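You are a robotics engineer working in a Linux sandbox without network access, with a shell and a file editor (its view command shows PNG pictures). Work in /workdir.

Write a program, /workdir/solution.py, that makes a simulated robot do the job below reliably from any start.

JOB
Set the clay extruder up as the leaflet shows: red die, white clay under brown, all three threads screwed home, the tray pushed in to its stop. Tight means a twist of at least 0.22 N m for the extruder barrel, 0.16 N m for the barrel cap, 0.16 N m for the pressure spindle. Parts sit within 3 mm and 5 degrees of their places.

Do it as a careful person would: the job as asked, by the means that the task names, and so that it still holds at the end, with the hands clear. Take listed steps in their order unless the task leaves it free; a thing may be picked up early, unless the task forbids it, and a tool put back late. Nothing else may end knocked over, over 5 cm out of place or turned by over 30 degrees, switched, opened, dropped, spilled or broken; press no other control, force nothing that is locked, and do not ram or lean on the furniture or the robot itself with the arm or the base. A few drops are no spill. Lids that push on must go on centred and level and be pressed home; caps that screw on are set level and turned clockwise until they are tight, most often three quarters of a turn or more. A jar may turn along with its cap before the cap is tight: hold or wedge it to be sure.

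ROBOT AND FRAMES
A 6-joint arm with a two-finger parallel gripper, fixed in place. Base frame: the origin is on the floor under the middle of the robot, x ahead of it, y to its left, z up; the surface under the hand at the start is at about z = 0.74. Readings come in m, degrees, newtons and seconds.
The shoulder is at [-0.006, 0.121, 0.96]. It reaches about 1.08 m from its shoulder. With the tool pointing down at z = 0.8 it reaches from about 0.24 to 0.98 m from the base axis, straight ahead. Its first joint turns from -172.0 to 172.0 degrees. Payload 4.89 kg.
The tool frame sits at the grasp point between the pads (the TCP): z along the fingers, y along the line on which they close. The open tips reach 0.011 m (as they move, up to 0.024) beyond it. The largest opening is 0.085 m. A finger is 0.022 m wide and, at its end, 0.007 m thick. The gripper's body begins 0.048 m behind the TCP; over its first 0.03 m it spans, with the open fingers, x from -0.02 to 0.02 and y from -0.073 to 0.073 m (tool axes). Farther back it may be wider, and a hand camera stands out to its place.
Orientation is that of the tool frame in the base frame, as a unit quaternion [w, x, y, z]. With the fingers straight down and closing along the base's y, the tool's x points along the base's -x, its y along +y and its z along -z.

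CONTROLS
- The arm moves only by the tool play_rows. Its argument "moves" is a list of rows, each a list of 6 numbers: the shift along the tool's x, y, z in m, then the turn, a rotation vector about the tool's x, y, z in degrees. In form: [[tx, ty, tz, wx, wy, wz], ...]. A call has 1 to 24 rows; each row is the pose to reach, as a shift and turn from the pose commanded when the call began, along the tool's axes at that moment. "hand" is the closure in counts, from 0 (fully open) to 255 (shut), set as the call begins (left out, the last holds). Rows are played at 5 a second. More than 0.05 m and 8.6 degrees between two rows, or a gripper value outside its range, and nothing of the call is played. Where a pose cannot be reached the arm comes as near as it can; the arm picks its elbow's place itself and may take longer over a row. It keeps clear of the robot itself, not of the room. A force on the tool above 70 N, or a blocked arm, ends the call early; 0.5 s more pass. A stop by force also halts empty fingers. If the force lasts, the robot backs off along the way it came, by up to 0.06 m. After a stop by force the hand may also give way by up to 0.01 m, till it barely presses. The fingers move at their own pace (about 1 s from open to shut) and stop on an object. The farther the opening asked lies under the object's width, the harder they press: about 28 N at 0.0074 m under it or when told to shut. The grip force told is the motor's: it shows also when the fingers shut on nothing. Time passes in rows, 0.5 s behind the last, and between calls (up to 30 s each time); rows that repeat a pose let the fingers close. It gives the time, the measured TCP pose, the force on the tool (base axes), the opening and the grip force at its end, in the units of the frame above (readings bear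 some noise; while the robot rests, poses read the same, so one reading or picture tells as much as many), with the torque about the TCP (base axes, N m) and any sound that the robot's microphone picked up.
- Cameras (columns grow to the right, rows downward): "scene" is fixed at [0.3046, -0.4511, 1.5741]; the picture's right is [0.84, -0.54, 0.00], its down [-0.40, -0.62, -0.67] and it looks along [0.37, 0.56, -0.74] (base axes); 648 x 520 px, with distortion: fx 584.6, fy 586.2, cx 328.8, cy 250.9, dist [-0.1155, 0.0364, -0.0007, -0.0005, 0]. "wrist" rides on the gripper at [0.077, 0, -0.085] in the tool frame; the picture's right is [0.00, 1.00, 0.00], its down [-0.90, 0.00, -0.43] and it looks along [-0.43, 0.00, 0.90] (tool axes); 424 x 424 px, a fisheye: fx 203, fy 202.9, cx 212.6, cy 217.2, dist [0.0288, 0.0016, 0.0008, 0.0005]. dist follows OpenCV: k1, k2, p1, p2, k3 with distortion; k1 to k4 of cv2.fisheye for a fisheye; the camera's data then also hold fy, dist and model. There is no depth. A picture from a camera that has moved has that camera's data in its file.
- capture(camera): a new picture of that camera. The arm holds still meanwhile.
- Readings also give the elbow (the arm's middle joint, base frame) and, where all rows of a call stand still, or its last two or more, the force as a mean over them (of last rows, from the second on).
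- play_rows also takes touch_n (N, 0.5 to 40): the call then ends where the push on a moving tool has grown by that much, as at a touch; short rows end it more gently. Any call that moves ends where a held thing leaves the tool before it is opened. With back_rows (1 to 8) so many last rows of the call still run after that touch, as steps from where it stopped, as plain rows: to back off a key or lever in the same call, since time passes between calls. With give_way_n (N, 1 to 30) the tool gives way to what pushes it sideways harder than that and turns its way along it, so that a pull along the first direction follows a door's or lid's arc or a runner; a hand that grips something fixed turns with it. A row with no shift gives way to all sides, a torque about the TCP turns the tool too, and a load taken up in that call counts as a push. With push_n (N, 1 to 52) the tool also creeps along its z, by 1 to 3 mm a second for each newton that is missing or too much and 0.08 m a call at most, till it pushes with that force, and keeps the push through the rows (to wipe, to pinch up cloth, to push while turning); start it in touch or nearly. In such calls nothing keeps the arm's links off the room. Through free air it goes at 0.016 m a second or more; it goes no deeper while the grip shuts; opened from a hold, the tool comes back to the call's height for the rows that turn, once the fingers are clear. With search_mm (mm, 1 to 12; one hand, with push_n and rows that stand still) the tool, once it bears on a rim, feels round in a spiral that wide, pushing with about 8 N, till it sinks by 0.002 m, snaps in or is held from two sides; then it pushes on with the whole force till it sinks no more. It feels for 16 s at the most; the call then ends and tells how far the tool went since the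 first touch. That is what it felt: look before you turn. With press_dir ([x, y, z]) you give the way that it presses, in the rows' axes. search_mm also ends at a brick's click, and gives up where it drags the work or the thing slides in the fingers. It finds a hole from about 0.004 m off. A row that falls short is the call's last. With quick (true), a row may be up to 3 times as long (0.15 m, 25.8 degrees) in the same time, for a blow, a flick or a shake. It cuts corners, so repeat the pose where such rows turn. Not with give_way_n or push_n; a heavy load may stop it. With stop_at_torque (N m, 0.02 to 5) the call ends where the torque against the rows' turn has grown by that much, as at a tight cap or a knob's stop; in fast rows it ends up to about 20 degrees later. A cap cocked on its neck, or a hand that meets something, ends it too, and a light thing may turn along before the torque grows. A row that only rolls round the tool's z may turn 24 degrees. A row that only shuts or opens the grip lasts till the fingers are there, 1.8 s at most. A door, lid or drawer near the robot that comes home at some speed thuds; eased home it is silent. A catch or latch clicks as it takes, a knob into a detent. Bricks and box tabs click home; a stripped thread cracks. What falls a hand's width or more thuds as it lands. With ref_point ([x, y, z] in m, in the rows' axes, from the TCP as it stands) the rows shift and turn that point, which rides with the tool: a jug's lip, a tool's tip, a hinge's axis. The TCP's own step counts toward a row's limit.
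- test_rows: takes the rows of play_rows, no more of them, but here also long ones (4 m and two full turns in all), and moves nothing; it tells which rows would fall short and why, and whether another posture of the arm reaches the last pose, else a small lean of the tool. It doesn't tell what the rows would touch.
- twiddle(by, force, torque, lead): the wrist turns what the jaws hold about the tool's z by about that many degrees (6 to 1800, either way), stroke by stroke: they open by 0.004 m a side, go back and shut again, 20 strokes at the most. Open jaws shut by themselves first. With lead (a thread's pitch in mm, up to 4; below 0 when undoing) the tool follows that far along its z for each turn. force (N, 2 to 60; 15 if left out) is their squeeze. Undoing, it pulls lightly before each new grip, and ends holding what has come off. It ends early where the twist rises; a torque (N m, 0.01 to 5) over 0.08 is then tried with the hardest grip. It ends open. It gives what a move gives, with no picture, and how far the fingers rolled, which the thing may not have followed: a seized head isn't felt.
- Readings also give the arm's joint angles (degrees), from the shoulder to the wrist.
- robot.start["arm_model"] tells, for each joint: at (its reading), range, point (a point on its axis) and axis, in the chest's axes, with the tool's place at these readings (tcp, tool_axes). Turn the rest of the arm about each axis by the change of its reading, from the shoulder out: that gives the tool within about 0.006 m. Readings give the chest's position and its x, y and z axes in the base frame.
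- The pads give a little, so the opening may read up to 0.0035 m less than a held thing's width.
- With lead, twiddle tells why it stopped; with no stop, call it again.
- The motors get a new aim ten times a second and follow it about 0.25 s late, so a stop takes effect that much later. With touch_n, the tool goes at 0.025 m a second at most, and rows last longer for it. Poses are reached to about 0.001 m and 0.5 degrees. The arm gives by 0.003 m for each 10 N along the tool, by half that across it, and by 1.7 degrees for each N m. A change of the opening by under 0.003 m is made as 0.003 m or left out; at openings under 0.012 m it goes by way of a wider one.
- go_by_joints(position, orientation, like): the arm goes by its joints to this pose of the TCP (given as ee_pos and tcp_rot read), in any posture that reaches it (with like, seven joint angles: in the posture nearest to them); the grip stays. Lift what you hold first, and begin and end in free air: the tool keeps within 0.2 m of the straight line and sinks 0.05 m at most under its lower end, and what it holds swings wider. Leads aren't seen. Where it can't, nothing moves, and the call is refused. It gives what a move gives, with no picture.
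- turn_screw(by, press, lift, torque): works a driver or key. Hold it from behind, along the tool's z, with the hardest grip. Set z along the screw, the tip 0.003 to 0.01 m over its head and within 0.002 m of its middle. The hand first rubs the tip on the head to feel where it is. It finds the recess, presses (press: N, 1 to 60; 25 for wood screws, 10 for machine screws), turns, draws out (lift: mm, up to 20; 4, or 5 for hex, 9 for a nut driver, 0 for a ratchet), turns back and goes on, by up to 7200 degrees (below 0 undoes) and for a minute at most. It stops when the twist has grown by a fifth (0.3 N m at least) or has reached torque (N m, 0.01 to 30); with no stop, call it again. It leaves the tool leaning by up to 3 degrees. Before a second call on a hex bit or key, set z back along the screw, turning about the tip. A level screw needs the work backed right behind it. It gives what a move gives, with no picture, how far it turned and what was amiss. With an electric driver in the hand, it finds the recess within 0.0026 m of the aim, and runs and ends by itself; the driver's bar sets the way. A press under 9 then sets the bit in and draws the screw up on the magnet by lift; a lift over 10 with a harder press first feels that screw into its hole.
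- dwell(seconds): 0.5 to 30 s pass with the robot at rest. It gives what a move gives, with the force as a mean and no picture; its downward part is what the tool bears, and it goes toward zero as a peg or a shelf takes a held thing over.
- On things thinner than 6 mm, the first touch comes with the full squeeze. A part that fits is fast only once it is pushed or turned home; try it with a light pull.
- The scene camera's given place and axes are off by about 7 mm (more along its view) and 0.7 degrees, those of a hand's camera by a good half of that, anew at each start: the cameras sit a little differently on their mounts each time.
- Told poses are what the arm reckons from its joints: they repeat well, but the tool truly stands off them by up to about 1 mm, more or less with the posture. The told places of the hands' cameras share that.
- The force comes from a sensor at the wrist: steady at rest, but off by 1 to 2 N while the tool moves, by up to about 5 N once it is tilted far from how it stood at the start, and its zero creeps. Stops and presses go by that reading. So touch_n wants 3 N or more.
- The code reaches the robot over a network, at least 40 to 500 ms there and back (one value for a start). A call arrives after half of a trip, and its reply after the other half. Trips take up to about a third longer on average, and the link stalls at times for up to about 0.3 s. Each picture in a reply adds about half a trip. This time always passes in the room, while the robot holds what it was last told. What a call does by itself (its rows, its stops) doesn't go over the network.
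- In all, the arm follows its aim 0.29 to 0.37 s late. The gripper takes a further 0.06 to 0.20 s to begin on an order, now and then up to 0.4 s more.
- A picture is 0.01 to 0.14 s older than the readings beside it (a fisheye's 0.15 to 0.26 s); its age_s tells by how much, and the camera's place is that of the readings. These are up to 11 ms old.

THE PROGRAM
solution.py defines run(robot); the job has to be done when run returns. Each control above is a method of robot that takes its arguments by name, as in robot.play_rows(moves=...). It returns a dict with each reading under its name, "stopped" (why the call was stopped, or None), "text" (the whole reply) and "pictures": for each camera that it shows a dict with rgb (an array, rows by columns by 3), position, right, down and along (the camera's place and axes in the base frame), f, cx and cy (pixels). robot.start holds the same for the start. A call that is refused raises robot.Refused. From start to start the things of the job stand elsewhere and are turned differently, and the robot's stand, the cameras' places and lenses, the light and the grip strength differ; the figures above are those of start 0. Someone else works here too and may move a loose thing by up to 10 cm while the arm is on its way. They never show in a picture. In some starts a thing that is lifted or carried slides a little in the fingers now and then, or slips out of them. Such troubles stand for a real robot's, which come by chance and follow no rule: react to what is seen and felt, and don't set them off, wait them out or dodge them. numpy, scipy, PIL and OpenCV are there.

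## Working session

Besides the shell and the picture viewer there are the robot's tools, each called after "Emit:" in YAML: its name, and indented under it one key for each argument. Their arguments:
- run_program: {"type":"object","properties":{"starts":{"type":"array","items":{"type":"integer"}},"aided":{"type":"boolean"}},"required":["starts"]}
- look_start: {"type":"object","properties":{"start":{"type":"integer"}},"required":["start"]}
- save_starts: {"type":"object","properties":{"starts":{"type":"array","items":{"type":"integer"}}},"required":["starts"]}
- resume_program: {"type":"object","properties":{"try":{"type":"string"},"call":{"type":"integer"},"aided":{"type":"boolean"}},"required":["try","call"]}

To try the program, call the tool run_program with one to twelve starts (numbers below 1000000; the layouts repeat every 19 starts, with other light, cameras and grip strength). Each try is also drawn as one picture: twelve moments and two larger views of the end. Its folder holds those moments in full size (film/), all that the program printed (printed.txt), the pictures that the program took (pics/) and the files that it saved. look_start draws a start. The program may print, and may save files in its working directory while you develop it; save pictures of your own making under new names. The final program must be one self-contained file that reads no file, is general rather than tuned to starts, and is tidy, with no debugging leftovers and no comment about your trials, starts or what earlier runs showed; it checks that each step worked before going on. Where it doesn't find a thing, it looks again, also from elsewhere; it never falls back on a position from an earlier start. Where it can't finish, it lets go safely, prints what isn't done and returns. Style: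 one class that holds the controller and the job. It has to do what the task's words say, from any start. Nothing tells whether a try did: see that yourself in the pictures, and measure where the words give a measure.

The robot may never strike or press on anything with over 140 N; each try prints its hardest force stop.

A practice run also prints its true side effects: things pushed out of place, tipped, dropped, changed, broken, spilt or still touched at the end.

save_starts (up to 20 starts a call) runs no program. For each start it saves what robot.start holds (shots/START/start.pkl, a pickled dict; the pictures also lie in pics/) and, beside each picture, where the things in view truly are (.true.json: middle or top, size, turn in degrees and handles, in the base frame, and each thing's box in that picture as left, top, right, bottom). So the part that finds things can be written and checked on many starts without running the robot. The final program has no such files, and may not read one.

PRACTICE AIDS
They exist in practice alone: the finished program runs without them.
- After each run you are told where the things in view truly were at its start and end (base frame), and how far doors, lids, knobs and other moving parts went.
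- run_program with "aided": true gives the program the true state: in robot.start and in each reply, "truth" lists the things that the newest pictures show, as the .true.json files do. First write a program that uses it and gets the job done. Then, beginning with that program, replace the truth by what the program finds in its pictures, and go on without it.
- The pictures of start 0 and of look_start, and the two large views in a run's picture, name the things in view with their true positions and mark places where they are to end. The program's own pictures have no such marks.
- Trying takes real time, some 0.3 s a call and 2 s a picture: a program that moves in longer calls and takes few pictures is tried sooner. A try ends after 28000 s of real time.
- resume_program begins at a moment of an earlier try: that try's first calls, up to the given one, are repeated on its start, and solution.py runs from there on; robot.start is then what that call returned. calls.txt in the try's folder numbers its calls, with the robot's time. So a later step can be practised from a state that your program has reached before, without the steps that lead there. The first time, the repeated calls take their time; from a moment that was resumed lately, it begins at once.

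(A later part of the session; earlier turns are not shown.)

```bash
cd /workdir; ls; ls dev; cat dev/devrun.py; cat dev/resume.txt; cat dev/stress.txt; wc -l dev/p*.py
```

```text
data
dev
pics
runs
shots
solution.py
start0
summ.py
tmp
__pycache__
base.py
build.py
data.py
devrun.py
e1.py
e2.py
e3.py
e4.py
e5.py
e6.py
ed.py
explib.py
fit.py
harness.py
job.py
lg.sh
lg2.sh
lg3.sh
p1_geom.py
p2_vision.py
p3_job.py
p3_job_v1.py
resume.txt
st.sh
stress.txt
sum.py
t1.py
t10.py
t11.py
t12.py
t13.py
t14.py
t15.py
t16.py
t17.py
t18.py
t19.py
t2.py
t20.py
t21.py
t22.py
t23.py
t24.py
t25.py
t26.py
t27.py
t28.py
t29.py
t3.py
t30.py
t31.py
t32.py
t33.py
t34.py
t35.py
t36.py
t37.py
t4.py
t5.py
t6.py
t7.py
t8.py
t9.py
exec(open('/workdir/dev/explib.py').read())
import builtins, traceback, functools, os
def print(*a): builtins.print(*a); say('PRINT',*a)
def mm(v): return np.round(np.asarray(v)*1000,1)
def truth_err(j,name,pose):
    t=j.robot.truth.get(NAMES.get(name))
    if not t: return ''
    P=true_pose(t,name); return f'err {mm(pose[:3,3]-P[:3,3])} ang {np.degrees(np.arccos(min(1,pose[:3,2]@P[:3,2]))):.0f}'
LAST={}
def spy_fn(name):
    f=globals()[name]
    @functools.wraps(f)
    def g(*a,**k):
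        o=f(*a,**k); LAST[name]=o; return o
    globals()[name]=g
for n_ in('examine','refine','search','fit','sample'): spy_fn(n_)
def wrap(name,after=None,before=None):
    f=getattr(ExtruderJob,name,None)
    if f is None: return
    def g(j,*a,**k):
        if before: before(j,*a,**k)
        o=f(j,*a,**k)
        if after: after(j,o,*a,**k)
        return o
    setattr(ExtruderJob,name,g)
_refine=refine
def refine(*a,**k):
    o=_refine(*a,**k); LAST.setdefault('scores',[]).append(round(float(o.score),2)); return o
wrap('find',lambda j,o,name,*a,**k: say('  find',name,name in j.places,LAST['scores'],*( [mm(into(j.places[STAND],j.places[name][:3,3])),round(yaw_of(j.places[name])),round(lean(j.places[name])),truth_err(j,name,j.places[name])] if name in j.places else [])),before=lambda j,*a: LAST.update(scores=[]))
wrap('take_stock',before=lambda j,v,w: say('-- survey',w,'stand',j.places[STAND][:3,3],round(yaw_of(j.places[STAND]),2),'mount',j.mount,'support',round(LAST['fit'].support,2)))
wrap('best_grip',lambda j,o,name: say('  grip',name,*([mm(o.point),*[f'{a} {float(b):.3g}' for a,b in o.__dict__.items() if a not in('point','in_hand')]] if o else ['NONE'])))
wrap('measure_load',lambda j,o,*a: say('  load',j.held,mm((j.tool()@j.in_hand)[2,3]-LAST['z']),round(LAST['fit'].support,2),'at',mm(into(j.places[STAND],(j.tool()@j.in_hand)[:3,3])),truth_err(j,j.held,j.tool()@j.in_hand)),before=lambda j: LAST.update(z=(j.tool()@j.in_hand)[2,3]))
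wrap('lower',lambda j,o,p,*a: say('  lowered',j.held,'off',mm((j.tool()@j.in_hand)[:3,3]-p)))
wrap('is_home',lambda j,o,name,*a: say('  onstand',name,o,mm(into(j.places[STAND],LAST['examine'].pose[:3,3])),round(LAST['examine'].score,2),truth_err(j,name,LAST['examine'].pose)))
wrap('shows_in_barrel',lambda j,o,name: say('  inbarrel',name,o,np.percentile(LAST['sample'][:,1],70).round(2),np.median(LAST['sample'][:,2]).round(2)))
_examine=examine
def examine(*a,**k):
    o=_examine(*a,**k)
    if len(a)==5 and a[4]==1: say('  still',round(o.score,2))
    return o
wrap('put_in',before=lambda j,name: (say('=====',name),save(j,name.split()[0]+name.split()[1][:3])))
wrap('take',before=lambda j,name: say('-- take',name))
wrap('set_down',before=lambda j,u: say('-- set down',j.held,u))
def run(robot):
    r=Spy(robot)
    try:
        if os.path.exists('/workdir/dev/resume.txt'): exec(open('/workdir/dev/resume.txt').read(),globals(),dict(r=r))
        else: ExtruderJob(r).run()
    except Exception: say(traceback.format_exc()); raise
j=restore(ExtruderJob,r,'/workdir/runs/026_start70/state_barrelcap.pkl'); j.places.pop(CAP,None); j.held=None; j.missed=[]; j.look_again(CAP,1); j.run()
dict(each=1,lag=1,bare=0,rate={})
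  262 dev/p1_geom.py
  310 dev/p2_vision.py
  696 dev/p3_job.py
  554 dev/p3_job_v1.py
 1822 total
```

```bash
cd /workdir; cat dev/p3_job.py
```

```text
# ---------------------------------------------------------------- the controller and the job

class ExtruderJob:
    """Raises RuntimeError wherever a step goes wrong; the step is then tried anew."""

    def __init__(self, robot):
        self.robot = robot
        self.now = robot.start
        self.aim = self.tool()
        self.table = 0.74
        self.mount = np.zeros(6)
        self.places = {}
        self.paper = self.clutter = np.zeros((0, 3))
        self.done = []
        self.last_seen = {}
        self.handled = set()
        self.missed = []
        self.held = None
        self.held_width = 0.0
        self.in_hand = np.eye(4)
        model = robot.start['arm_model']
        joints = np.array(model['point'])
        side = toward(model['at'][0] + 90)
        in_plane = joints - np.outer((joints - joints[0]) @ side, side)
        on_tool = np.array(model['tcp']) - joints[5]
        along_tool = on_tool @ model['axis'][6]
        self.arm = Record(base=joints[0] + robot.start['chest position'], offset=(joints[5] - joints[0]) @ side,
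                          upper=np.linalg.norm(in_plane[3] - in_plane[1]),
                          fore=np.linalg.norm(in_plane[4] - in_plane[3]),
                          wrist=np.sqrt(on_tool @ on_tool - along_tool ** 2), tool=along_tool)

    # ------------------------------------------------------------ moving

    def tool(self):
        pose = pose_at(self.now['ee_pos'])
        pose[:3, :3] = Rotation.from_quat(np.roll(self.now['tcp_rot'], -1)).as_matrix()
        return pose

    def stance(self):
        """The stance that the arm is aiming at."""
        aim, joints = self.aim, self.now['joint angles']
        roughly = joints[0] - joints[6]
        yaw = roughly + wrapped(yaw_of(aim) - roughly)
        return np.r_[aim[:3, 3], yaw, np.degrees(np.arctan2(aim[:3, 2] @ toward(yaw), -aim[2, 2]))]

    def play(self, rows, **options):
        """Plays rows and keeps track of the aim, about which the measured poses scatter."""
        self.now = self.robot.play_rows(moves=[[float(value) for value in row] for row in rows], **options)
        self.aim = self.aim @ nudge(rows[-1])
        error = change_of(np.linalg.inv(self.aim) @ self.tool())
        followed = not self.now['stopped'] and np.linalg.norm(error[:3]) < 0.0015 and np.linalg.norm(error[3:]) < 1
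        self.aim = self.aim @ nudge(error * (0.25 * np.any(rows) if followed else 1))
        if self.held:
            self.last_seen[self.held] = self.aim[:3, 3]
        if self.held and self.now['grip_width'] < self.held_width - 0.006:
            name, self.held = self.held, None
            raise RuntimeError(f'the {name} slipped out of the fingers')

    def move(self, *stances, step=0.04, **options):
        """Goes along straight lines. Tells whether it got there; only an awaited touch may stop it."""
        askew = change_of(np.linalg.inv(self.aim) @ tool_at(self.stance()))
        if np.linalg.norm(askew[3:]) > 1:
            self.play(np.linspace(0 * askew, askew, 12)[1:])
        way = between([self.stance(), *stances], step, 7.5)
        for first in range(0, len(way), 23):
            rows = [change_of(np.linalg.inv(self.aim) @ tool_at(stance)) for stance in way[first:first + 23]]
            self.play(rows + rows[-1:], **options)
            if self.now['stopped'] and 'touch_n' in options:
                return False
            if self.now['stopped'] or 'out of reach' in self.now['text']:
                raise RuntimeError(f"the arm stopped short ({self.now['stopped'] or 'out of reach'})")
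        return True

    def open_to(self, opening):
        self.held = None
        self.play([np.zeros(6)] * 2, hand=int(np.clip(round((0.085 - opening) * 3000), 0, 255)))

    def capture(self):
        picture = self.robot.capture(camera='wrist')['pictures']['wrist']
        return make_view(picture, self.tool(), self.now['grip_width'], self.mount)

    # ------------------------------------------------------------ keeping clear

    def posture(self, stance):
        """The arm's links from the elbow to the tool's axis, or None where it doesn't reach easily."""
        arm, tool = self.arm, tool_at(stance)
        wrist = tool[:3, 3] - arm.tool * tool[:3, 2] - arm.base
        if np.hypot(*wrist[:2]) < 0.22:
            return None
        swing = heading(wrist) - np.degrees(np.arcsin(arm.offset / np.hypot(*wrist[:2])))
        out, side = toward(swing), toward(swing + 90)
        link = np.cross(tool[:3, 2], side)
        if not -0.8 < tool[:3, 2] @ side < 0.94:
            return None
        link /= np.linalg.norm(link)
        knuckle = wrist - arm.wrist * link
        fore_end = knuckle - arm.offset * side
        cosine = (fore_end @ fore_end - arm.upper ** 2 - arm.fore ** 2) / (2 * arm.upper * arm.fore)
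        bend = np.arccos(np.clip(cosine, -1, 1))
        rise = (np.arctan2(fore_end @ out, fore_end[2])
                - np.arctan2(arm.fore * np.sin(bend), arm.upper + arm.fore * np.cos(bend)))
        flex = np.degrees(rise + bend + np.arctan2(link[2], link @ out))
        roll = np.degrees(np.arctan2(-tool[:3, 0] @ np.cross(tool[:3, 2], link), -tool[:3, 0] @ link))
        roll = swing - stance[3] + wrapped(roll - swing + stance[3])
        if not (14 < np.degrees(bend) < 160 and 0 < flex < 250 and abs(roll) < 172):
            return None
        elbow = arm.upper * (np.sin(rise) * out + np.cos(rise) * UP)
        return arm.base + np.array([elbow, fore_end, knuckle, wrist])

    def others(self, *apart_from):
        return [(name, pose) for name, pose in self.places.items() if name not in apart_from]

    def obstacles(self, *apart_from):
        things = [out_of(pose, KIT[name].points) for name, pose in self.others(*apart_from)]
        return np.vstack([self.paper, self.clutter] + things)

    def clearance(self, stance, opening, obstacles, load=None):
        """The least gap between the robot, with its load, and the obstacles; -1 out of reach."""
        links = self.posture(stance)
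        if links is None:
            return -1.0
        tool = tool_at(stance)
        local = into(tool, obstacles)
        near = local[(np.abs(local - (0.02, 0, -0.1)) < (0.14, 0.12, 0.23)).all(1)]
        corners = out_of(tool, np.array([c for solid in WRIST for c in product(*zip(solid.lo, solid.hi))]))
        gaps = [0.03, corners[:, 2].min() - self.table, links[:, 2].min() - 0.06 - self.table,
                distance(fingers(opening) + WRIST, near).min(initial=1)]
        if load:
            gaps.append(distance(KIT[load[0]].solids, into(load[1], near)).min(initial=1))
        high = obstacles[obstacles[:, 2] > links[:, 2].min() - 0.09]
        for a, b in zip(links, links[1:]):
            share = np.clip((high - a) @ (b - a) / ((b - a) @ (b - a)), 0, 1)
            gaps.append(np.linalg.norm(high - a - np.outer(share, b - a), axis=1).min(initial=1) - 0.06)
        return min(gaps)

    def load(self):
        return (self.held, self.in_hand) if self.held else None

    def ways(self, start, goal):
        """Ways between two stances at several heights, straight and roundabout."""
        for rise, back in product(np.arange(0, 0.3, 0.03), (0, 0.07)):
            height = min(start[2], goal[2]) + rise
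            first, last = (shifted(s, max(height - s[2], 0) * UP - back * toward(heading(s))) for s in (start, goal))
            middle, across = (first + last) / 2, toward(heading(last - first) + 90)
            yield [first, last]
            yield [first, shifted(middle, -0.2 * toward(heading(middle))) * (1, 1, 1, 1, 0), last]
            for aside in (0.06, -0.06, 0.12, -0.12, 0.2, -0.2) if self.held else ():
                yield [first, shifted(middle, aside * across), last]

    def travel(self, goal):
        """Goes to a stance in free air by a short, clear way that takes a load round things rather than over them."""
        start, obstacles, opening = self.stance(), self.obstacles(), self.now['grip_width']
        ends = min(self.clearance(stance, opening, obstacles, self.load()) for stance in (start, goal))
        carried = out_of(self.in_hand, KIT[self.held].points) if self.held else np.array([[0, 0, 0.03]])
        below, spread = KDTree(obstacles[:, :2]), 0.6 * np.ptp(carried, axis=0).max()

        def free(path, margin):
            return all(self.clearance(stance, opening, obstacles, self.load()) > margin
                       and out_of(tool_at(stance), carried)[:, 2].min() - self.table > margin
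                       for stance in between(path, 0.015, 6))

        def cost(way):
            steps = np.array(between([start, *way, goal], 0.005, 360)).reshape(-1, 5)
            return len(steps) + 4 * (below.query(steps[:, :2])[0] < spread).sum()

        if np.linalg.norm((goal - start)[:3]) < 0.12 and free([start, goal], min(0.015, max(ends - 0.002, 0.006))):
            return self.move(goal)
        for margin, way in product((0.02, 0.008), sorted(self.ways(start, goal), key=cost)):
            ramp = min(max(ends, -0.003) - 0.003, margin)
            if free(way, margin) and free([start, way[0]], ramp) and free([way[-1], goal], ramp):
                return self.move(*way, goal)
        raise RuntimeError('no clear way for the arm')

    def viewpoint(self, target, reach, yaw, tilt=0, lead=8):
        """The stance from which the camera sees the target at this reach, lead degrees off the tool's z."""
        axes = tool_at([0, 0, 0, yaw, tilt])[:3, :3]
        ray = np.array([-np.sin(np.radians(lead)), 0, np.cos(np.radians(lead))])
        return np.r_[target - axes @ (reach * ray + LENS), yaw, tilt]

    # ------------------------------------------------------------ looking

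    def on_stand(self, height, x=0.0):
        return out_of(self.places[STAND], np.array([x, 0, height]))

    def around_stand(self, x0, x1, y0, y1):
        return self.places[STAND][:2, 3:] + [[x0, x1], [y0, y1]]

    def look(self, target, reach, yaw, tilt=0, lead=0):
        """Takes a picture of the target from this viewpoint, or from the likest one that is free."""
        obstacles = self.obstacles()
        ways = ((yaw, tilt), (heading(target), 0), (heading(target), 25))
        for (yaw, tilt), farther, aside in product(ways, (0, 0.03, 0.06, 0.1), (0, 10, 20)):
            stance = self.viewpoint(target, reach + farther, yaw, tilt, lead + aside)
            if self.clearance(stance, self.now['grip_width'], obstacles) > 0.02:
                self.travel(stance)
                return self.capture()
        raise RuntimeError('no free place to look from')

    def spot_stand(self):
        """Finds the stand's plate and the leaflets roughly, from high up. Gives the views."""
        views, high = [], self.table + 0.34
        self.move(np.r_[self.stance()[:2], high, 0, 0])
        for x, y in ((0.55, -0.1), (0.55, 0.15), (0.5, 0.4), (0.7, 0), (0.5, -0.4)):
            self.move(np.array([x, y, high, 0, 0]))
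            views.append(self.capture())
            found = search(views, STAND, ((0.3, 0.95), (-0.5, 0.5)), self.table)
            if found.score > 0.4:
                break
        if found.score < 0.2:
            raise RuntimeError('the stand is not in sight')
        self.places = {STAND: pose_at([*found.pose[:2, 3], self.table], yaw_of(found.pose))}
        self.paper = leaflets(views, self.around_stand(0.08, 0.4, -0.9, 0.9), self.table)
        return views

    def find_stand(self):
        """Fits the stand and the camera's mount together, whichever way the square plate is turned."""
        views, plate = self.spot_stand(), self.on_stand(0, PLATE)
        close = [self.look(plate + 0.06 * UP, *where, lead=8) for where in (
            (0.18, 0, 30), (0.18, 70, 15), (0.18, 135, 0), (0.23, 70, -15),
            (0.23, -70, -15), (0.18, -140, 0), (0.18, -70, 15), (0.18, 0, 0))]
        wide = self.overlook(0)

        def place(x):
            for view in views + close + wide:
                view.pose = view.told @ nudge(x[4:])
            return pose_at(plate + x[:3], yaw + x[3]) @ pose_at([-PLATE, 0, 0])

        for yaw in yaw_of(self.places[STAND]) + np.array([0, 90, -90, 180]):
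            found = fit(close + wide, KIT[STAND].solids, place, [0.01, 0.01, 0.002, 5, 0.004, 0.004, 0.008, 0.4, 0.4, 0.4],
                        spans=(12, 10, 8, 6, 5, 4, 3, 3, 2, 2, 1.5, 1.5), gap=0.0025)
            if found.support > 0.55:
                break
        else:
            raise RuntimeError('the stand does not show clearly')
        self.places[STAND], self.table, self.mount = found.pose, found.pose[2, 3], found.x[4:]
        views += close[-1:] + wide
        self.paper = leaflets(views, self.around_stand(0.08, 0.4, -0.9, 0.9), self.table)
        self.done = [STAND]
        self.take_stock(views, 0)

    def overlook(self, wider):
        """Pictures of the table round the stand."""
        self.open_to(0.085)
        spots = np.array([(-0.19, -0.02), (-0.19, -0.27), (0.06, -0.27), (0.06, -0.02), (0.06, 0.24), (-0.19, 0.24)])
        spots = self.on_stand(0)[:2] + spots * (1, 1 + 4 * wider) - (wider, 0)
        return [self.look(np.array([max(x, 0.3), y, self.table]), 0.3 + wider / 4, 0) for x, y in spots]

    def note(self, name, pose):
        """Keeps a thing's pose, and drops the clutter that stood for it or for the top of the die's board."""
        self.places[name], self.last_seen[name] = pose, pose[:3, 3]
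        gaps = KDTree(out_of(pose, KIT[name].points)[:, :2]).query(self.clutter[:, :2])[0]
        over_board = (self.clutter[:, 2] > self.table + 0.01) & (name == DIE and pose[2, 3] > self.table + 0.018)
        self.clutter = self.clutter[gaps > np.where(over_board, 0.045, 0.015)]

    def likely_poses(self, name):
        """Where a thing last was, and where else but on the table it may have come to stand."""
        poses = [self.places[name]] if name in self.places else []
        if name == SPINDLE and BLOCK in self.places:
            poses.append(self.places[BLOCK] @ pose_at(IN_BLOCK))
        if name == self.to_do()[0] and (name == DIE or name in THREADS):
            poses.append(pose_at(self.on_stand(HOME[name] + THREADS.get(name, (0,))[0] / 2)))
        return poses + [pose @ pose_at([0, 0, 0], 30) for pose in poses if name == SPINDLE and stands(pose)]

    def settled(self, name, pose, views):
        """The pose set to the thing's height and pitch of rest, unless it may lie on the stand."""
        kit = KIT[name]
        footprint = into(self.places[STAND], out_of(pose, kit.points)) * (1, 1, 0)
        for pitch, height in kit.rests if distance(KIT[STAND].solids, footprint).min() > 0 else ():
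            if abs(lean(pose) - pitch) < 8 and abs(self.table + height - pose[2, 3]) < 0.007:
                resting = pose_at([*pose[:2, 3], self.table + height], yaw_of(pose), pitch)
                return examine(views, name, resting, self.others(name), settled=True).pose
        return pose

    def find(self, name, views, area):
        """Looks for a thing at its likely poses, then all over the area, and notes it if it is
< truncated lines 278-392 >
...f.clear_away(KIT[name].solids, before, 0.03)
                grip = self.best_grip(name)
            if not grip:
                raise RuntimeError(f'no room to take the {name}')
            self.open_to(grip.width + 2 * grip.gap)
            views = [self.look(before[:3, 3], 0.17, grip.yaw)]
            self.travel(backed(self.grasp(name, grip), 0.05))
            views.append(self.capture())
            self.find(name, views, before[:2, 3:] + (-0.13, 0.13))
            if name not in self.places:
                self.places[name] = before
                self.inspect(name, before[:3, 3])
                continue
            if name == CAP and grip.ready and table_shows_in(views[1], self.places[name]) > 0.45:
                self.places[name] = pose_at(self.places[name][:3, 3], 0, 180)
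            change = change_of(np.linalg.inv(before) @ self.places[name])
            still_there = examine(views[1:], name, self.places[name], self.others(name), 1).score > 0.2
            if still_there and np.linalg.norm(change[:3]) < 0.005 and np.linalg.norm(change[3:]) < 8:
                grip.yaw += wrapped(yaw_of(self.places[name]) - yaw_of(before))
                return grip
        raise RuntimeError(f'the {name} does not keep its place')

    def take(self, name):
        """Picks a part up, off the stand too. Gives the grip."""
        if name == SPINDLE and name in self.places and not stands(self.places[name]):
            if BLOCK in self.places:
                self.inspect(BLOCK, self.places[BLOCK][:3, 3])
            if BLOCK not in self.places:
                raise RuntimeError(f'the {BLOCK} is not in sight')
        grip = self.approach(name)
        stance = self.grasp(name, grip)
        self.missed.append(grip)
        self.move(backed(stance, 0.045))
        if not self.move(stance, touch_n=6) and np.linalg.norm((self.stance() - stance)[:3]) > 0.003:
            raise RuntimeError(f'the fingers met something on their way to the {name}')
        self.open_to(grip.width - 0.015)
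        if abs(self.now['grip_width'] - grip.width) > 0.005:
            raise RuntimeError(f'the fingers did not close on the {name}')
        self.in_hand = np.linalg.inv(self.tool()) @ self.places[name]
        self.in_hand[1, 3] -= out_of(self.in_hand, grip.point * (1, 1, 0))[1]
        if name in THREADS and np.linalg.norm(self.places[name][:3, 3] - self.on_stand(HOME[name])) < 0.015:
            self.unscrew(grip.width)
        self.held, self.held_width, self.missed = name, grip.width, []
        self.handled.add(name)
        nose = into(self.places[STAND], out_of(self.places.pop(name), np.array([0.062, 0, 0])))
        if name == TRAY and np.abs(nose[:2]).max() < 0.05:
            lifted = shifted(self.stance(), 0.015 * UP)
            self.move(lifted, shifted(lifted, -(nose[0] + 0.055) * self.places[STAND][:3, 0]), touch_n=10)
        self.move(shifted(self.stance(), 0.05 * UP), step=0.015)
        return grip

    def measure_load(self):
        """Sees how far the load has slid down between the fingers."""
        views, pose = [self.capture()], self.tool() @ self.in_hand
        fits = [fit(views, KIT[self.held].solids, lambda x: pose_at((x[0] - slide) * UP) @ pose, [0.003])
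                for slide in (0, 0.004, 0.008, 0.012)]
        found = max(fits, key=lambda each: each.support + 10 * each.pose[2, 3])
        if found.support > 0.3 and found.pose[2, 3] < pose[2, 3] - 0.002:
            self.in_hand = np.linalg.inv(self.tool()) @ found.pose

    def lower(self, point, yaw, over, slack):
        """Brings the upright load some way over the point and lowers it until its middle is no more
        than the slack above it, feeling round for the opening if it meets a rim."""
        def too_high():
            return (self.tool() @ self.in_hand)[2, 3] - point[2] > slack

        self.travel(self.carrying(point + over * UP, yaw))
        self.measure_load()
        self.move(self.carrying(point - 0.003 * UP, yaw), touch_n=4)
        if too_high():
            self.play([np.zeros(6)] * 4, push_n=8, search_mm=5, press_dir=(-self.aim[2, :3]).tolist())
            self.measure_load()
        if too_high():
            raise RuntimeError(f'the {self.held} does not go in')

    def release(self):
        """Opens the fingers and draws them back."""
        name, pose = self.held, self.tool() @ self.in_hand
        self.open_to(self.now['grip_width'] + 0.016)
        self.places[name] = pose_at(pose[:3, 3], yaw_of(pose), 0 if stands(pose) else lean(pose))
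        self.move(backed(self.stance(), 0.06))

    def landing(self, name, in_hand, upright):
        """The stance that sets a part down where there is room, near the hand and the stand, or
        None. The spindle stands only in its block. What is laid down must be easy to stand up."""
        kit, obstacles, here = KIT[name], self.obstacles(name), self.stance()
        pitch = 0 if upright else 90 * np.sign(righting(in_hand))
        if name == SPINDLE and upright and BLOCK in self.places:
            spots = [out_of(self.places[BLOCK], IN_BLOCK)]
        else:
            spots = level_grid(self.around_stand(-0.22, 0.12, -0.36, 0.32), self.table, 0.03).reshape(-1, 3)
            lane = distance(TRAY_LANE, into(self.places[STAND], spots + 0.03 * UP))
            spots = spots[(lane > 0.06) | (name == TRAY or TRAY in self.done)]
            room = KDTree(obstacles[:, :2]).query(spots[:, :2])[0]
            ways = np.linalg.norm(spots - here[:3], axis=1) + np.linalg.norm(spots - self.on_stand(0), axis=1)
            order = np.argsort(ways - 8 * np.minimum(room, 0.09))
            spots = spots[order[room[order] > 0.06][:50]] - out_of(pose_at([0, 0, 0], 0, pitch), kit.points)[:, 2].min() * UP
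        best = -yaw_of(tool_at(np.zeros(5)) @ in_hand) if name == TRAY else here[3]
        yaws = sorted(range(-180, 181, 15), key=lambda yaw: abs(yaw - best))
        for margin, spot, yaw in product((0.012, 0.005), spots, yaws):
            stance = self.carrying(spot, yaw, in_hand, pitch)
            needed = [stance] if upright else [stance, np.r_[stance[:4], -pitch / 2]]
            if all(self.clearance(backed(each, way), kit.from_above[0].width + 0.018, obstacles) > margin
                   for each in needed for way in (0, 0.06)):
                return stance
        return None

    def set_down(self, upright):
        stance = self.landing(self.held, self.in_hand, upright)
        if stance is None:
            raise RuntimeError(f'no room to put the {self.held} down')
        if self.held == SPINDLE and upright:
            self.lower((tool_at(stance) @ self.in_hand)[:3, 3], stance[3], 0.05, 0.008)
        else:
            self.travel(shifted(stance, 0.03 * UP))
            self.move(shifted(stance, -0.012 * UP), touch_n=4)
        self.release()

    def fetch(self, name):
        """Takes a part from straight above, after standing it somewhere else if need be."""
        for _ in range(4):
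            grip = self.take(name)
            if grip.ready:
                return
            self.set_down(grip.upright)
        raise RuntimeError(f'the {name} cannot be taken from above')

    # ------------------------------------------------------------ the steps

    def is_home(self, name):
        """Looks at a part on the stand from two sides. Tells whether it sits in its place."""
        home = pose_at(self.on_stand(HOME[name], TRAY_HOME * (name == TRAY)), yaw_of(self.places[STAND]))
        top = home[:3, 3] + KIT[name].length / 2 * UP
        views = [self.look(top, 0.15, yaw_of(home) + turn, 20, 15) for turn in (40, -40)]
        found = examine(views, name, home, self.others(name))
        return found.score > 0.25 and np.linalg.norm(found.pose[:3, 3] - home[:3, 3]) < 0.0022

    def put_tray(self):
        self.clear_away(TRAY_LANE, self.places[STAND], 0.003)
        if not self.tray_on_rails():
            self.fetch(TRAY)
            before = self.carrying(self.on_stand(HOME[TRAY], TRAY_BEFORE), self.tray_yaw(self.in_hand))
            self.travel(shifted(before, 0.03 * UP))
            self.move(shifted(before, 0.001 * UP), touch_n=3)
            inside = shifted(self.stance(), (TRAY_DOWN - TRAY_BEFORE) * self.places[STAND][:3, 0])
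            if not self.move(inside, touch_n=15):
                raise RuntimeError('the tray does not slide between its rails')
            self.release()
        self.push_tray()

    def tray_on_rails(self):
        if TRAY not in self.places:
            return False
        x, y, _, _, _, turn = change_of(np.linalg.inv(self.places[STAND]) @ self.places[TRAY])
        return -0.1 < x < 0 and abs(y) < 0.004 and abs(turn) < 4

    def push_tray(self):
        """Pushes the tray along its rails by its handle until it meets the stop."""
        stand = self.places[STAND]

        def behind(x, height=0.025):
            return backed(np.r_[self.on_stand(height, x - 0.049), yaw_of(stand), 12], tip_reach(0.02))

        start = into(stand, self.places[TRAY][:3, 3])[0] - 0.008
        self.open_to(0.02)
        self.travel(behind(start, 0.06))
        self.move(behind(start), touch_n=5)
        self.move(behind(TRAY_HOME + 0.008), touch_n=6)
        end = TRAY_HOME + (self.tool()[:3, 3] - behind(TRAY_HOME)[:3]) @ stand[:3, 0]
        self.places[TRAY] = pose_at(self.on_stand(HOME[TRAY], end), yaw_of(stand))
        self.move(behind(end - 0.008), behind(end - 0.012, 0.08))
        if abs(end - TRAY_HOME) > 0.0025:
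            raise RuntimeError('the tray did not come to its stop')

    def put_die(self):
        self.fetch(DIE)
        self.lower(self.on_stand(HOME[DIE]), 0, 0.025, 0.0037)
        self.release()
        if not self.is_home(DIE):
            raise RuntimeError('the die does not lie in its seat')

    def shows_in_barrel(self, name):
        """Whether the part is the topmost thing in the barrel, whose walls take on its hue."""
        view = self.look(self.on_stand(MOUTH), 0.135, 0, lead=2)
        tints = sample(view.tint, project(view, self.on_stand(MOUTH) + filling([tube(24, 0, 0)], 0.002)))
        reddish, yellowish = np.percentile(tints[:, 1], 70), np.median(tints[:, 2])
        return name == (PISTON if yellowish > 0.7 else BROWN if reddish > 0.4 else DIE if reddish > 0.22 else WHITE)

    def drop_in(self, name):
        """A part that was in the hand and is nowhere about may have fallen in already."""
        if name in self.places or name not in self.handled:
            tips = KIT[name].from_above[0].point[2]
            sticks_out = KIT[name].length / 2 + tips
            self.fetch(name)
            self.lower(self.on_stand(MOUTH - tips), 0, sticks_out + 0.022, sticks_out - 0.002)
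            self.release()
        if not self.shows_in_barrel(name):
            raise RuntimeError(f'the {name} does not show in the barrel')
        self.places[name] = pose_at(self.on_stand(HOME[name]))

    def twiddle(self, by, torque):
        self.now = self.robot.twiddle(by=by, force=28, torque=torque, lead=float(1000 * PITCH * np.sign(by)))
        self.aim = self.tool()

    def screw_in(self, name):
        """Sets a part on its thread and turns it until it is tight, which must take all its turns."""
        way, torque = THREADS[name]
        self.fetch(name)
        yaw, seat = heading(self.on_stand(0)) + 120, self.on_stand(HOME[name] + way)
        self.lower(seat, yaw, 0.03, 0.003)
        self.held, self.places[name], turned = None, pose_at(self.on_stand(HOME[name])), 0
        for _ in range(2):
            self.play([[0, 0, 0, 0, 0, 12 * (row + 1)] for row in range(11)], push_n=6, stop_at_torque=0.2)
            turned += 132
            if self.now['stopped']:
                raise RuntimeError(f'the {name} binds on its thread')
        for _ in range(5):
            self.twiddle(1800, torque)
            turned += self.now['fingers rolled']
            if 'rose to the torque' in self.now['text']:
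                break
        else:
            raise RuntimeError(f'the {name} does not tighten')
        if turned / 360 * PITCH < way - 0.0015:
            raise RuntimeError(f'the {name} is tight before it is home')
        self.open_to(self.held_width + 0.02)
        self.move(backed(self.stance(), 0.06))

    def unscrew(self, width):
        """Undoes the part between the fingers, which then hold it."""
        for _ in range(4):
            self.twiddle(-1800, 0.6)
            if self.now['grip_width'] < width + 0.005:
                return
        raise RuntimeError('the thread does not come undone')

    def let_go(self):
        """Puts down what the hand holds and draws it back."""
        if self.held:
            self.move(shifted(self.stance(), 0.04 * UP))
            self.set_down(abs(righting(self.in_hand)) < 25)
        else:
            self.open_to(min(self.now['grip_width'] + 0.016, 0.085))
            if self.posture(backed(self.stance(), 0.05)) is not None:
                self.move(backed(self.stance(), 0.05))

    def put_in(self, name):
        if name == TRAY:
            self.put_tray()
        elif name == DIE:
            self.put_die()
        elif name in THREADS:
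            self.screw_in(name)
        elif name in HOME:
            self.drop_in(name)
        else:
            self.finish()

    def finish(self):
        """Sees that the tray has stayed at its stop, and takes the hand away."""
        if not self.is_home(TRAY):
            self.push_tray()
        self.travel(np.r_[self.on_stand(0.3, -0.2), 0, 0])

    def to_do(self):
        return [name for name in (STAND, *HOME, FINISH) if name not in self.done]

    def look_again(self, name, failures):
        """Finds the parts anew, farther out with each failure."""
        wider = 0.06 * ((failures - 1) % 3)
        self.take_stock(self.overlook(wider), wider)
        if failures > 1 and name in self.last_seen:
            self.seek_fallen(name)

    def advance(self, failures):
        """Does the next step; after a failure it first frees the hand and looks round again."""
        name = self.to_do()[0]
        if failures:
            self.let_go()
        if name == STAND:
            return self.find_stand()
        if failures and name != FINISH:
            self.look_again(name, failures)
        self.put_in(name)
        self.done.append(name)

    def run(self):
        failures = 0
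        while self.to_do() and failures < 9:
            try:
                self.advance(failures)
                failures = 0
            except (RuntimeError, self.robot.Refused) as trouble:
                print(f'Trouble with the {self.to_do()[0]}: {trouble}')
                failures += 1
        if self.to_do():
            with suppress(RuntimeError, self.robot.Refused):
                self.let_go()
            print('Not done:', ', '.join(self.to_do()))
        else:
            print('The extruder is set up.')


def run(robot):
    ExtruderJob(robot).run()
```

```bash
cd /workdir; sed -n 274,396p dev/p3_job.py
```

```text
        return pose

    def find(self, name, views, area):
        """Looks for a thing at its likely poses, then all over the area, and notes it if it is
        surely there. Gives the best finding in any case."""
        others, guesses = self.others(name), self.likely_poses(name)
        self.places.pop(name, None)
        likely = best_of([])
        for guess in guesses:
            if likely.score < 0.5:
                likely = best_of([likely, refine(views, name, guess, others)])
        elsewhere = search(views, name, area, self.table, others, self.paper) if likely.score < 0.5 else likely
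        found = likely if likely.score > 0.25 and elsewhere.score < 0.33 else best_of([likely, elsewhere])
        if found.score > (0.25 if found is likely else 0.33):
            self.note(name, self.settled(name, found.pose, views))
        return found

    def inspect(self, name, point):
        """Looks for a thing from close by."""
        views = [self.look(point, 0.17, 0, 0, lead) for lead in (0, 28)]
        self.find(name, views, point[:2, None] + (-0.13, 0.13))

    def take_stock(self, views, wider):
        """Finds the loose parts and what else lies about, and has a closer look where it is in doubt."""
        self.clutter = low_things(views, self.around_stand(-0.3, 0.25, -0.5, 0.6), self.table)
        for name in self.done:
            self.note(name, self.places[name])
        area = self.around_stand(-0.3 - wider, 0.3, -0.46 - wider, 0.44 + wider)
        loose = (BLOCK, TRAY, DIE, WHITE, BROWN, PISTON, CAP, SPINDLE, BARREL)
        findings = {name: self.find(name, views, area) for name in loose if name not in self.done}
        for name, found in findings.items():
            if name not in self.places and found.score > 0.1:
                with suppress(RuntimeError):
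                    self.inspect(name, found.pose[:3, 3])

    def seek_fallen(self, name):
        """Looks from all round at the place where a part last was: it may lie askew, or on something."""
        spot, others = np.r_[self.last_seen[name][:2], self.table + 0.06], self.others(name)
        views = [self.look(spot + 0.06 * toward(yaw), 0.22, 0, lead=10) for yaw in (0, 90, 180, 270)]
        found = search(views, name, spot[:2, None] + (-0.12, 0.12), self.table, others, self.paper, askew=True)
        if name in self.places:
            found = best_of([found, examine(views, name, self.places[name], others)])
        if found.score > 0.33:
            self.note(name, found.pose)

    # ------------------------------------------------------------ taking and putting down

    def grasp(self, name, grip):
        """The stance in which the fingers take a thing where it rests."""
        pose, along = self.places[name], tool_at([0, 0, 0, grip.yaw, grip.tilt])[:3, 2]
        if lies(pose):
            tips = out_of(pose, grip.point) + 0.012 * along
        else:
            tips = out_of(pose, grip.point * (1, 1, np.sign(pose[2, 2])))
        too_low = self.table + 0.003 + 0.011 * abs(np.sin(np.radians(grip.tilt))) - tips[2]
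        return backed(np.r_[tips, grip.yaw, grip.tilt], tip_reach(grip.width) + max(too_low, 0) / -along[2])

    def carrying(self, point, yaw, in_hand=None, pitch=0):
        """The stance that holds the load with its middle at the point, upright or at a pitch."""
        in_hand = self.in_hand if in_hand is None else in_hand
        stance = np.array([0, 0, 0, yaw, righting(in_hand) - pitch])
        return shifted(stance, point - (tool_at(stance) @ in_hand)[:3, 3])

    def tray_yaw(self, in_hand):
        """The hand's yaw that lines the tray up with the stand, if the wrist turns so far."""
        yaw = wrapped(yaw_of(self.places[STAND]) - yaw_of(tool_at(np.zeros(5)) @ in_hand))
        return next((yaw + turn for turn in (0, -360, 360) if all(
            self.posture(self.carrying(self.on_stand(HOME[TRAY], x), yaw + turn, in_hand)) is not None
            for x in (TRAY_BEFORE, TRAY_DOWN))), None)

    def grips(self, name):
        """The ways to take a part, each with a cost. Best is one that can put it in as it is held,
        next one that can stand it up, last one that can only move it."""
        kit, pose = KIT[name], self.places[name]
        first, step = (0, 180) if name == TRAY or not stands(pose) else (0, 15) if kit.round else (30, 60)
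        yaws = yaw_of(pose) + first + np.arange(-360, 541, step)
        tilts = (0, 15, 30, 38, 45, 52, 60, -15, -30, -38, -45, -52, -60)
        holds = kit.from_aside if lies(pose) else kit.from_above
        for (spare, where), yaw, tilt, gap in product(enumerate(holds), yaws, tilts, (0.011, 0.006)):
            grip = Record(**vars(where), yaw=yaw + 90 * spare * (name == TRAY), tilt=tilt, gap=gap)
            turn = abs(grip.yaw - heading(pose[:3, 3]))
            if turn < 190:
                grip.in_hand = np.linalg.inv(tool_at(self.grasp(name, grip))) @ pose
                later = abs(righting(grip.in_hand))
                grip.upright = later < 66 and grip.firm
                grip.ready = later < 1 and not spare and (name != TRAY or self.tray_yaw(grip.in_hand) is not None)
                misses = sum(abs(wrapped(2 * (grip.yaw - old.yaw))) < 70 and tilt == old.tilt for old in self.missed)
                grip.cost = ((0 if grip.ready else 8 if grip.upright else 16) + spare + 5 * misses
                             + turn / 100 + max(abs(tilt), later * grip.upright) / 10)
                yield grip

    def best_grip(self, name):
        """Weighs each grip's cost against the room that it leaves, in millimetres. None without room."""
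        best, merit, obstacles = None, -np.inf, self.obstacles()
        for grip in sorted(self.grips(name), key=lambda grip: grip.cost):
            if 8 - grip.cost <= merit:
                break
            stance, opening = self.grasp(name, grip), grip.width + 2 * grip.gap
            room = 1000 * min(self.clearance(backed(stance, way), opening, obstacles) for way in (0, 0.025, 0.05))
            if room > 1.5 and min(room, 8) - grip.cost > merit:
                if grip.ready or self.landing(name, grip.in_hand, grip.upright) is not None:
                    best, merit = grip, min(room, 8) - grip.cost
        return best

    def clear_away(self, solids, where, gap):
        """Moves the later parts that lie within the gap of these solids."""
        for name in self.to_do()[1:]:
            if name in self.places:
                if distance(solids, into(where, out_of(self.places[name], KIT[name].points))).min() < gap:
                    self.set_down(self.take(name).upright)

    def approach(self, name):
        """Brings the open fingers close to a part, following it if it has moved. Gives the grip."""
        for _ in range(4):
            if name not in self.places:
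                raise RuntimeError(f'the {name} is not in sight')
            before, grip = self.places[name], self.best_grip(name)
            if not grip and name == self.to_do()[0]:
                self.clear_away(KIT[name].solids, before, 0.03)
                grip = self.best_grip(name)
            if not grip:
                raise RuntimeError(f'no room to take the {name}')
            self.open_to(grip.width + 2 * grip.gap)
```

```bash
cd /workdir; cat dev/p1_geom.py
```

```text
"""Sets up the clay extruder in the leaflet's order.

The wrist camera is calibrated on the extruder's stand. Every part is then found by fitting a
simple solid model to the pictures, measured again in the fingers, and put in by touch.
Lengths are in metres (the models' in millimetres), angles in degrees. A pose is a 4 x 4 matrix.
A stance of the hand is [x, y, z, yaw, tilt]: a positive tilt points the fingers toward the yaw.
"""
from contextlib import suppress
from itertools import product
from types import SimpleNamespace as Record

import cv2
import numpy as np
from scipy.spatial import KDTree
from scipy.spatial.transform import Rotation

UP = np.array([0.0, 0.0, 1.0])


# ---------------------------------------------------------------- geometry

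def box(x0, x1, y0, y1, z0, z1):
    return Record(lo=np.array([x0, y0, z0]) / 1000, hi=np.array([x1, y1, z1]) / 1000, radius=0, bore=0, lobes=0)


def tube(diameter, z0, z1, bore=0, lobes=0):
    """lobes: how far six lobes stand out from the mean radius."""
    r = diameter / 2
    return Record(lo=np.array([-r, -r, z0]) / 1000, hi=np.array([r, r, z1]) / 1000,
                  radius=r / 1000, bore=bore / 2000, lobes=lobes / 1000)


def pose_at(position, yaw=0.0, pitch=0.0):
    """The pose whose z axis leans by the pitch toward the yaw."""
    pose = np.eye(4)
    cy, cp = np.cos(np.radians([yaw, pitch]))
    sy, sp = np.sin(np.radians([yaw, pitch]))
    pose[:3, :3] = [[cy * cp, -sy, cy * sp], [sy * cp, cy, sy * sp], [-sp, 0, cp]]
    pose[:3, 3] = position
    return pose


def tool_at(stance):
    return pose_at(stance[:3], stance[3], 180 - stance[4])


def nudge(change):
    """The pose given by a shift and a rotation vector."""
    pose = np.eye(4)
    pose[:3, :3] = Rotation.from_rotvec(change[3:6], degrees=True).as_matrix()
    pose[:3, 3] = change[:3]
    return pose


def change_of(pose):
    return np.r_[pose[:3, 3], Rotation.from_matrix(pose[:3, :3]).as_rotvec(degrees=True)]


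def into(pose, points):
    return (points - pose[:3, 3]) @ pose[:3, :3]


def out_of(pose, points):
    return points @ pose[:3, :3].T + pose[:3, 3]


def heading(vector):
    return np.degrees(np.arctan2(vector[1], vector[0]))


def toward(yaw):
    return np.array([np.cos(np.radians(yaw)), np.sin(np.radians(yaw)), 0.0])


def lean(pose):
    return np.degrees(np.arccos(np.clip(pose[2, 2], -1, 1)))


def wrapped(angle):
    return (angle + 180) % 360 - 180


def shifted(stance, shift):
    return stance + np.r_[shift, 0, 0]


def backed(stance, way):
    """The stance drawn back along the fingers."""
    return shifted(stance, -way * tool_at(stance)[:3, 2])


def yaw_of(pose):
    return heading(pose[:3, 1]) - 90


def stands(pose):
    return abs(pose[2, 2]) > 0.99


def lies(pose):
    return abs(pose[2, 2]) < 0.7


def righting(in_hand):
    """The hand's tilt at which a thing that it holds so is upright."""
    return np.degrees(np.arctan2(-in_hand[0, 2], -in_hand[2, 2]))


def between(stances, step, turn):
    """Evenly spaced stances along a path, without its first."""
    way = []
    for a, b in zip(stances, stances[1:]):
        count = int(np.ceil(max(np.linalg.norm((b - a)[:3]) / step, np.linalg.norm((b - a)[3:]) / turn)))
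        way += [a + (b - a) * (i + 1) / count for i in range(count)]
    return way


def filling(solids, gap=0.006):
    """Points that fill the solids."""
    points = []
    for solid in solids:
        axes = [np.linspace(a, b, int((b - a) / gap) + 2) for a, b in zip(solid.lo, solid.hi)]
        grid = np.stack(np.meshgrid(*axes), -1).reshape(-1, 3)
        if solid.radius:
            grid[:, :2] /= np.maximum(np.hypot(grid[:, 0], grid[:, 1]) / solid.radius, 1)[:, None]
        points.append(grid)
    return np.vstack(points)


def distance(solids, points):
    """How far each point lies outside the solids; below zero inside."""
    nearest = np.full(len(points), 1.0)
    for solid in solids:
        beyond = np.maximum(solid.lo - points, points - solid.hi)
        if solid.radius:
            beyond = np.c_[np.hypot(points[:, 0], points[:, 1]) - solid.radius, beyond[:, 2]]
        outside = np.linalg.norm(np.maximum(beyond, 0), axis=1)
        nearest = np.minimum(nearest, outside + np.minimum(beyond.max(1), 0))
    return nearest


def hidden(solids, points, eye, grow=-1e-4):
    """Which points the solids hide from the eye."""
    ray = eye - points
    ray[np.abs(ray) < 1e-9] = 1e-9
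    flat = (ray[:, :2] ** 2).sum(1)
    closest = -(points[:, :2] * ray[:, :2]).sum(1) / flat
    miss = ((points[:, :2] + closest[:, None] * ray[:, :2]) ** 2).sum(1)
    blocked = np.zeros(len(points), bool)
    for solid in solids:
        a, b = (solid.lo - grow - points) / ray, (solid.hi + grow - points) / ray
        enter, leave = np.maximum(np.minimum(a, b).max(1), 0), np.minimum(np.maximum(a, b).min(1), 1)
        if solid.radius:
            half = np.sqrt(np.maximum((solid.radius + grow) ** 2 - miss, 0) / flat)
            enter, leave = np.maximum(enter, closest - half), np.minimum(leave, closest + half)
        if solid.bore:
            half = np.sqrt(np.maximum((solid.bore - grow) ** 2 - miss, 0) / flat)
            leave = np.where((enter > closest - half) & (leave < closest + half), enter, leave)
        blocked |= leave > enter
    return blocked


def outline(solids, eye, gap):
    """Points on the edges and silhouettes that show from the eye, and the edges' directions."""
    points, directions, lines = [], [], []
    for solid in solids:
        if not solid.radius:
            for k, u, v in product(range(3), (solid.lo, solid.hi), (solid.lo, solid.hi)):
                ends = np.array([solid.lo, solid.hi])
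                ends[:, k - 1], ends[:, k - 2] = u[k - 1], v[k - 2]
                lines.append(ends)
            continue
        for radius in {solid.radius, solid.bore} - {0}:
            a = np.linspace(0, 2 * np.pi, max(24, int(2 * np.pi * radius / gap)), endpoint=False)
            ring = np.c_[np.cos(a), np.sin(a), 0 * a] * (radius - solid.lobes * np.cos(6 * a))[:, None]
            along = np.roll(ring, -1, 0) - np.roll(ring, 1, 0)
            ends = np.outer([solid.lo[2], solid.hi[2]], UP)
            points += [ring + end for end in ends]
            directions += [along / np.linalg.norm(along, axis=1)[:, None]] * 2
            if radius == solid.radius < np.hypot(*eye[:2]):
                bearings = wrapped(heading((eye - ring).T) - heading(eye))
                lines += [ring[bearings.argmin()] + ends, ring[bearings.argmax()] + ends]
    for a, b in lines:
        count = int(np.linalg.norm(b - a) / gap + 0.5)
        points.append(a + np.outer((np.arange(count) + 0.5) / max(count, 1), b - a))
        directions.append(np.tile((b - a) / np.linalg.norm(b - a), (count, 1)))
    points, directions = np.vstack(points), np.vstack(directions)
    shown = ~hidden(solids, points, eye)
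    return points[shown], directions[shown]


# ---------------------------------------------------------------- the hand and the kit

LENS = np.array([0.077, 0.0, -0.085])
WRIST = [box(-20, 20, -66, 66, -85, -50), tube(84, -285, -75), box(38, 102, -15, 15, -122, -80),
         box(-58, -38, -16, 16, -132, -88)]


def tip_reach(opening):
    """How far the finger tips reach beyond the TCP: they swing forward as they close."""
    return np.sqrt(0.057 ** 2 - (opening / 2 - 0.006) ** 2) - 0.033


def fingers(opening):
    half, tip = opening * 500, tip_reach(opening) * 1000
    solids = []
    for side in (-1, 1):
        for x, inner, outer, z0, z1 in ((11, half, half + 7, tip - 38, tip),
                                        (7.5, half + 7, half + 15, tip - 40, tip - 13),
                                        (13, half + 2, half + 27, tip - 52, tip - 38),
                                        (19, half + 2, half + 31, -70, tip - 47)):
            solids.append(box(-x, x, *sorted((side * inner, side * outer)), z0, z1))
    return solids


def hold(width, x=0, z=0, firm=True):
    """A width that the fingers can take, its place on the thing, and whether the thing can be stood up so."""
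    return Record(width=width / 1000, point=np.array([x, 0, z]) / 1000, firm=firm)


def thing(solids, colour, rests, length=0, from_above=(), from_aside=()):
    """rests: the (pitch, height of the middle) at which it can lie; length: along its axis;
    from_above, from_aside: its holds when it stands and when it lies, the best first."""
    return Record(solids=solids, points=filling(solids), colour=colour, length=length / 1000,
                  round=bool(solids[0].radius and not solids[0].lobes), from_above=from_above,
                  from_aside=from_aside or [hold(1000 * each.width, z=z) for each in from_above[:1] for z in (0, 7, -7)],
                  rests=[(pitch, z / 1000) for pitch, z in rests])


TRAY, DIE, BARREL, WHITE, BROWN = 'catch tray', 'red die', 'extruder barrel', 'white clay', 'brown clay'
PISTON, CAP, SPINDLE, STAND, BLOCK = 'brass piston', 'barrel cap', 'pressure spindle', 'stand', 'screw block'
FINISH = 'last check'
KIT = {
    STAND: thing([box(-40, 40, -49, 49, 4, 60.2), box(-80, 50, -65, 65, 0, 4), tube(40, 60.2, 71.8, 36),
                  tube(36, 60.2, 68, 25.5)], 'green', [(0, 0)]),
    BLOCK: thing([box(-32, 32, -32, 32, -18, 17.5), tube(14, 17.4, 17.6)], 'wood', [(0, 18)], 36),
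    TRAY: thing([box(-32, 62, -28, 28, -15, -12.7), box(-32, 62, -28, -25.4, -12.7, -3.2),
                 box(-32, 62, 25.4, 28, -12.7, -3.2), box(59.4, 62, -25.4, 25.4, -12.7, -3.2),
                 box(-38, -32, -28, 28, -15, 13.5)], 'white', [(0, 15)], 30, [hold(56, z=-12), hold(6, x=-35)]),
    DIE: thing([tube(34, -3.6, 3.6)], 'red', [(0, 22.5), (0, 4.5)], 9, [hold(34, z=-1.5)]),
    BARREL: thing([tube(35.8, -32.2, 49.5, 29), tube(50.8, -49.4, -32.2, 41)], 'metal', [(95, 22), (0, 50)], 100,
                  [hold(36, z=20)], [hold(36, z=5), hold(36, z=32, firm=False), hold(36, z=-16, firm=False)]),
    WHITE: thing([tube(25.2, -12.5, 12.5)], 'white', [(0, 14.5), (90, 12.5)], 29, [hold(25, z=-3.5)]),
    BROWN: thing([tube(25.2, -12.5, 12.5)], 'brown', [(0, 14.5), (90, 12.5)], 29, [hold(25, z=-3.5)]),
    PISTON: thing([tube(27, -7.3, 7.3)], 'brass', [(0, 8.5), (90, 13.5)], 17, [hold(27, z=-1.5)]),
    CAP: thing([tube(46.3, -9, 8.7, 13)], 'black', [(0, 10), (90, 23.5)], 20, [hold(47, z=-7)]),
    SPINDLE: thing([tube(40.6, 18.3, 33.1, lobes=2.4), tube(15.7, 7.7, 18.3), tube(11.5, -27.7, 7.7),
                    tube(7.5, -34, -27.7)], 'orange', [(90, 21), (72, 15)], 68,
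                   [hold(43, z=15)], [hold(43, z=25.7), hold(12, z=-6, firm=False), hold(12, z=-17, firm=False)]),
}
HANDLE_TOP = filling([box(-36, -34, -24, 24, 13, 13)])

# The parts in the leaflet's order, with the heights of their middles in the finished extruder.
HOME = {TRAY: 0.020, DIE: 0.073, BARREL: 0.113, WHITE: 0.092, BROWN: 0.121, PISTON: 0.144, CAP: 0.161, SPINDLE: 0.1865}
# How far each thread goes in, and the twist that it is given: well over what counts as tight.
THREADS = {BARREL: (0.006, 0.33), CAP: (0.006, 0.26), SPINDLE: (0.012, 0.24)}
PITCH = 0.002
IN_BLOCK = 0.024 * UP
MOUTH = HOME[BARREL] + KIT[BARREL].length / 2
# Along the stand: its plate's middle; the tray's centre of mass before the rails, where it is let go, at its stop.
PLATE, TRAY_BEFORE, TRAY_DOWN, TRAY_HOME = -0.015, -0.126, -0.074, -0.023
TRAY_LANE = [box(-166, -40, -32, 32, 0, 70), box(-140, -40, -44, 44, 0, 70), box(-146, -40, -60, 60, 42, 70)]
```

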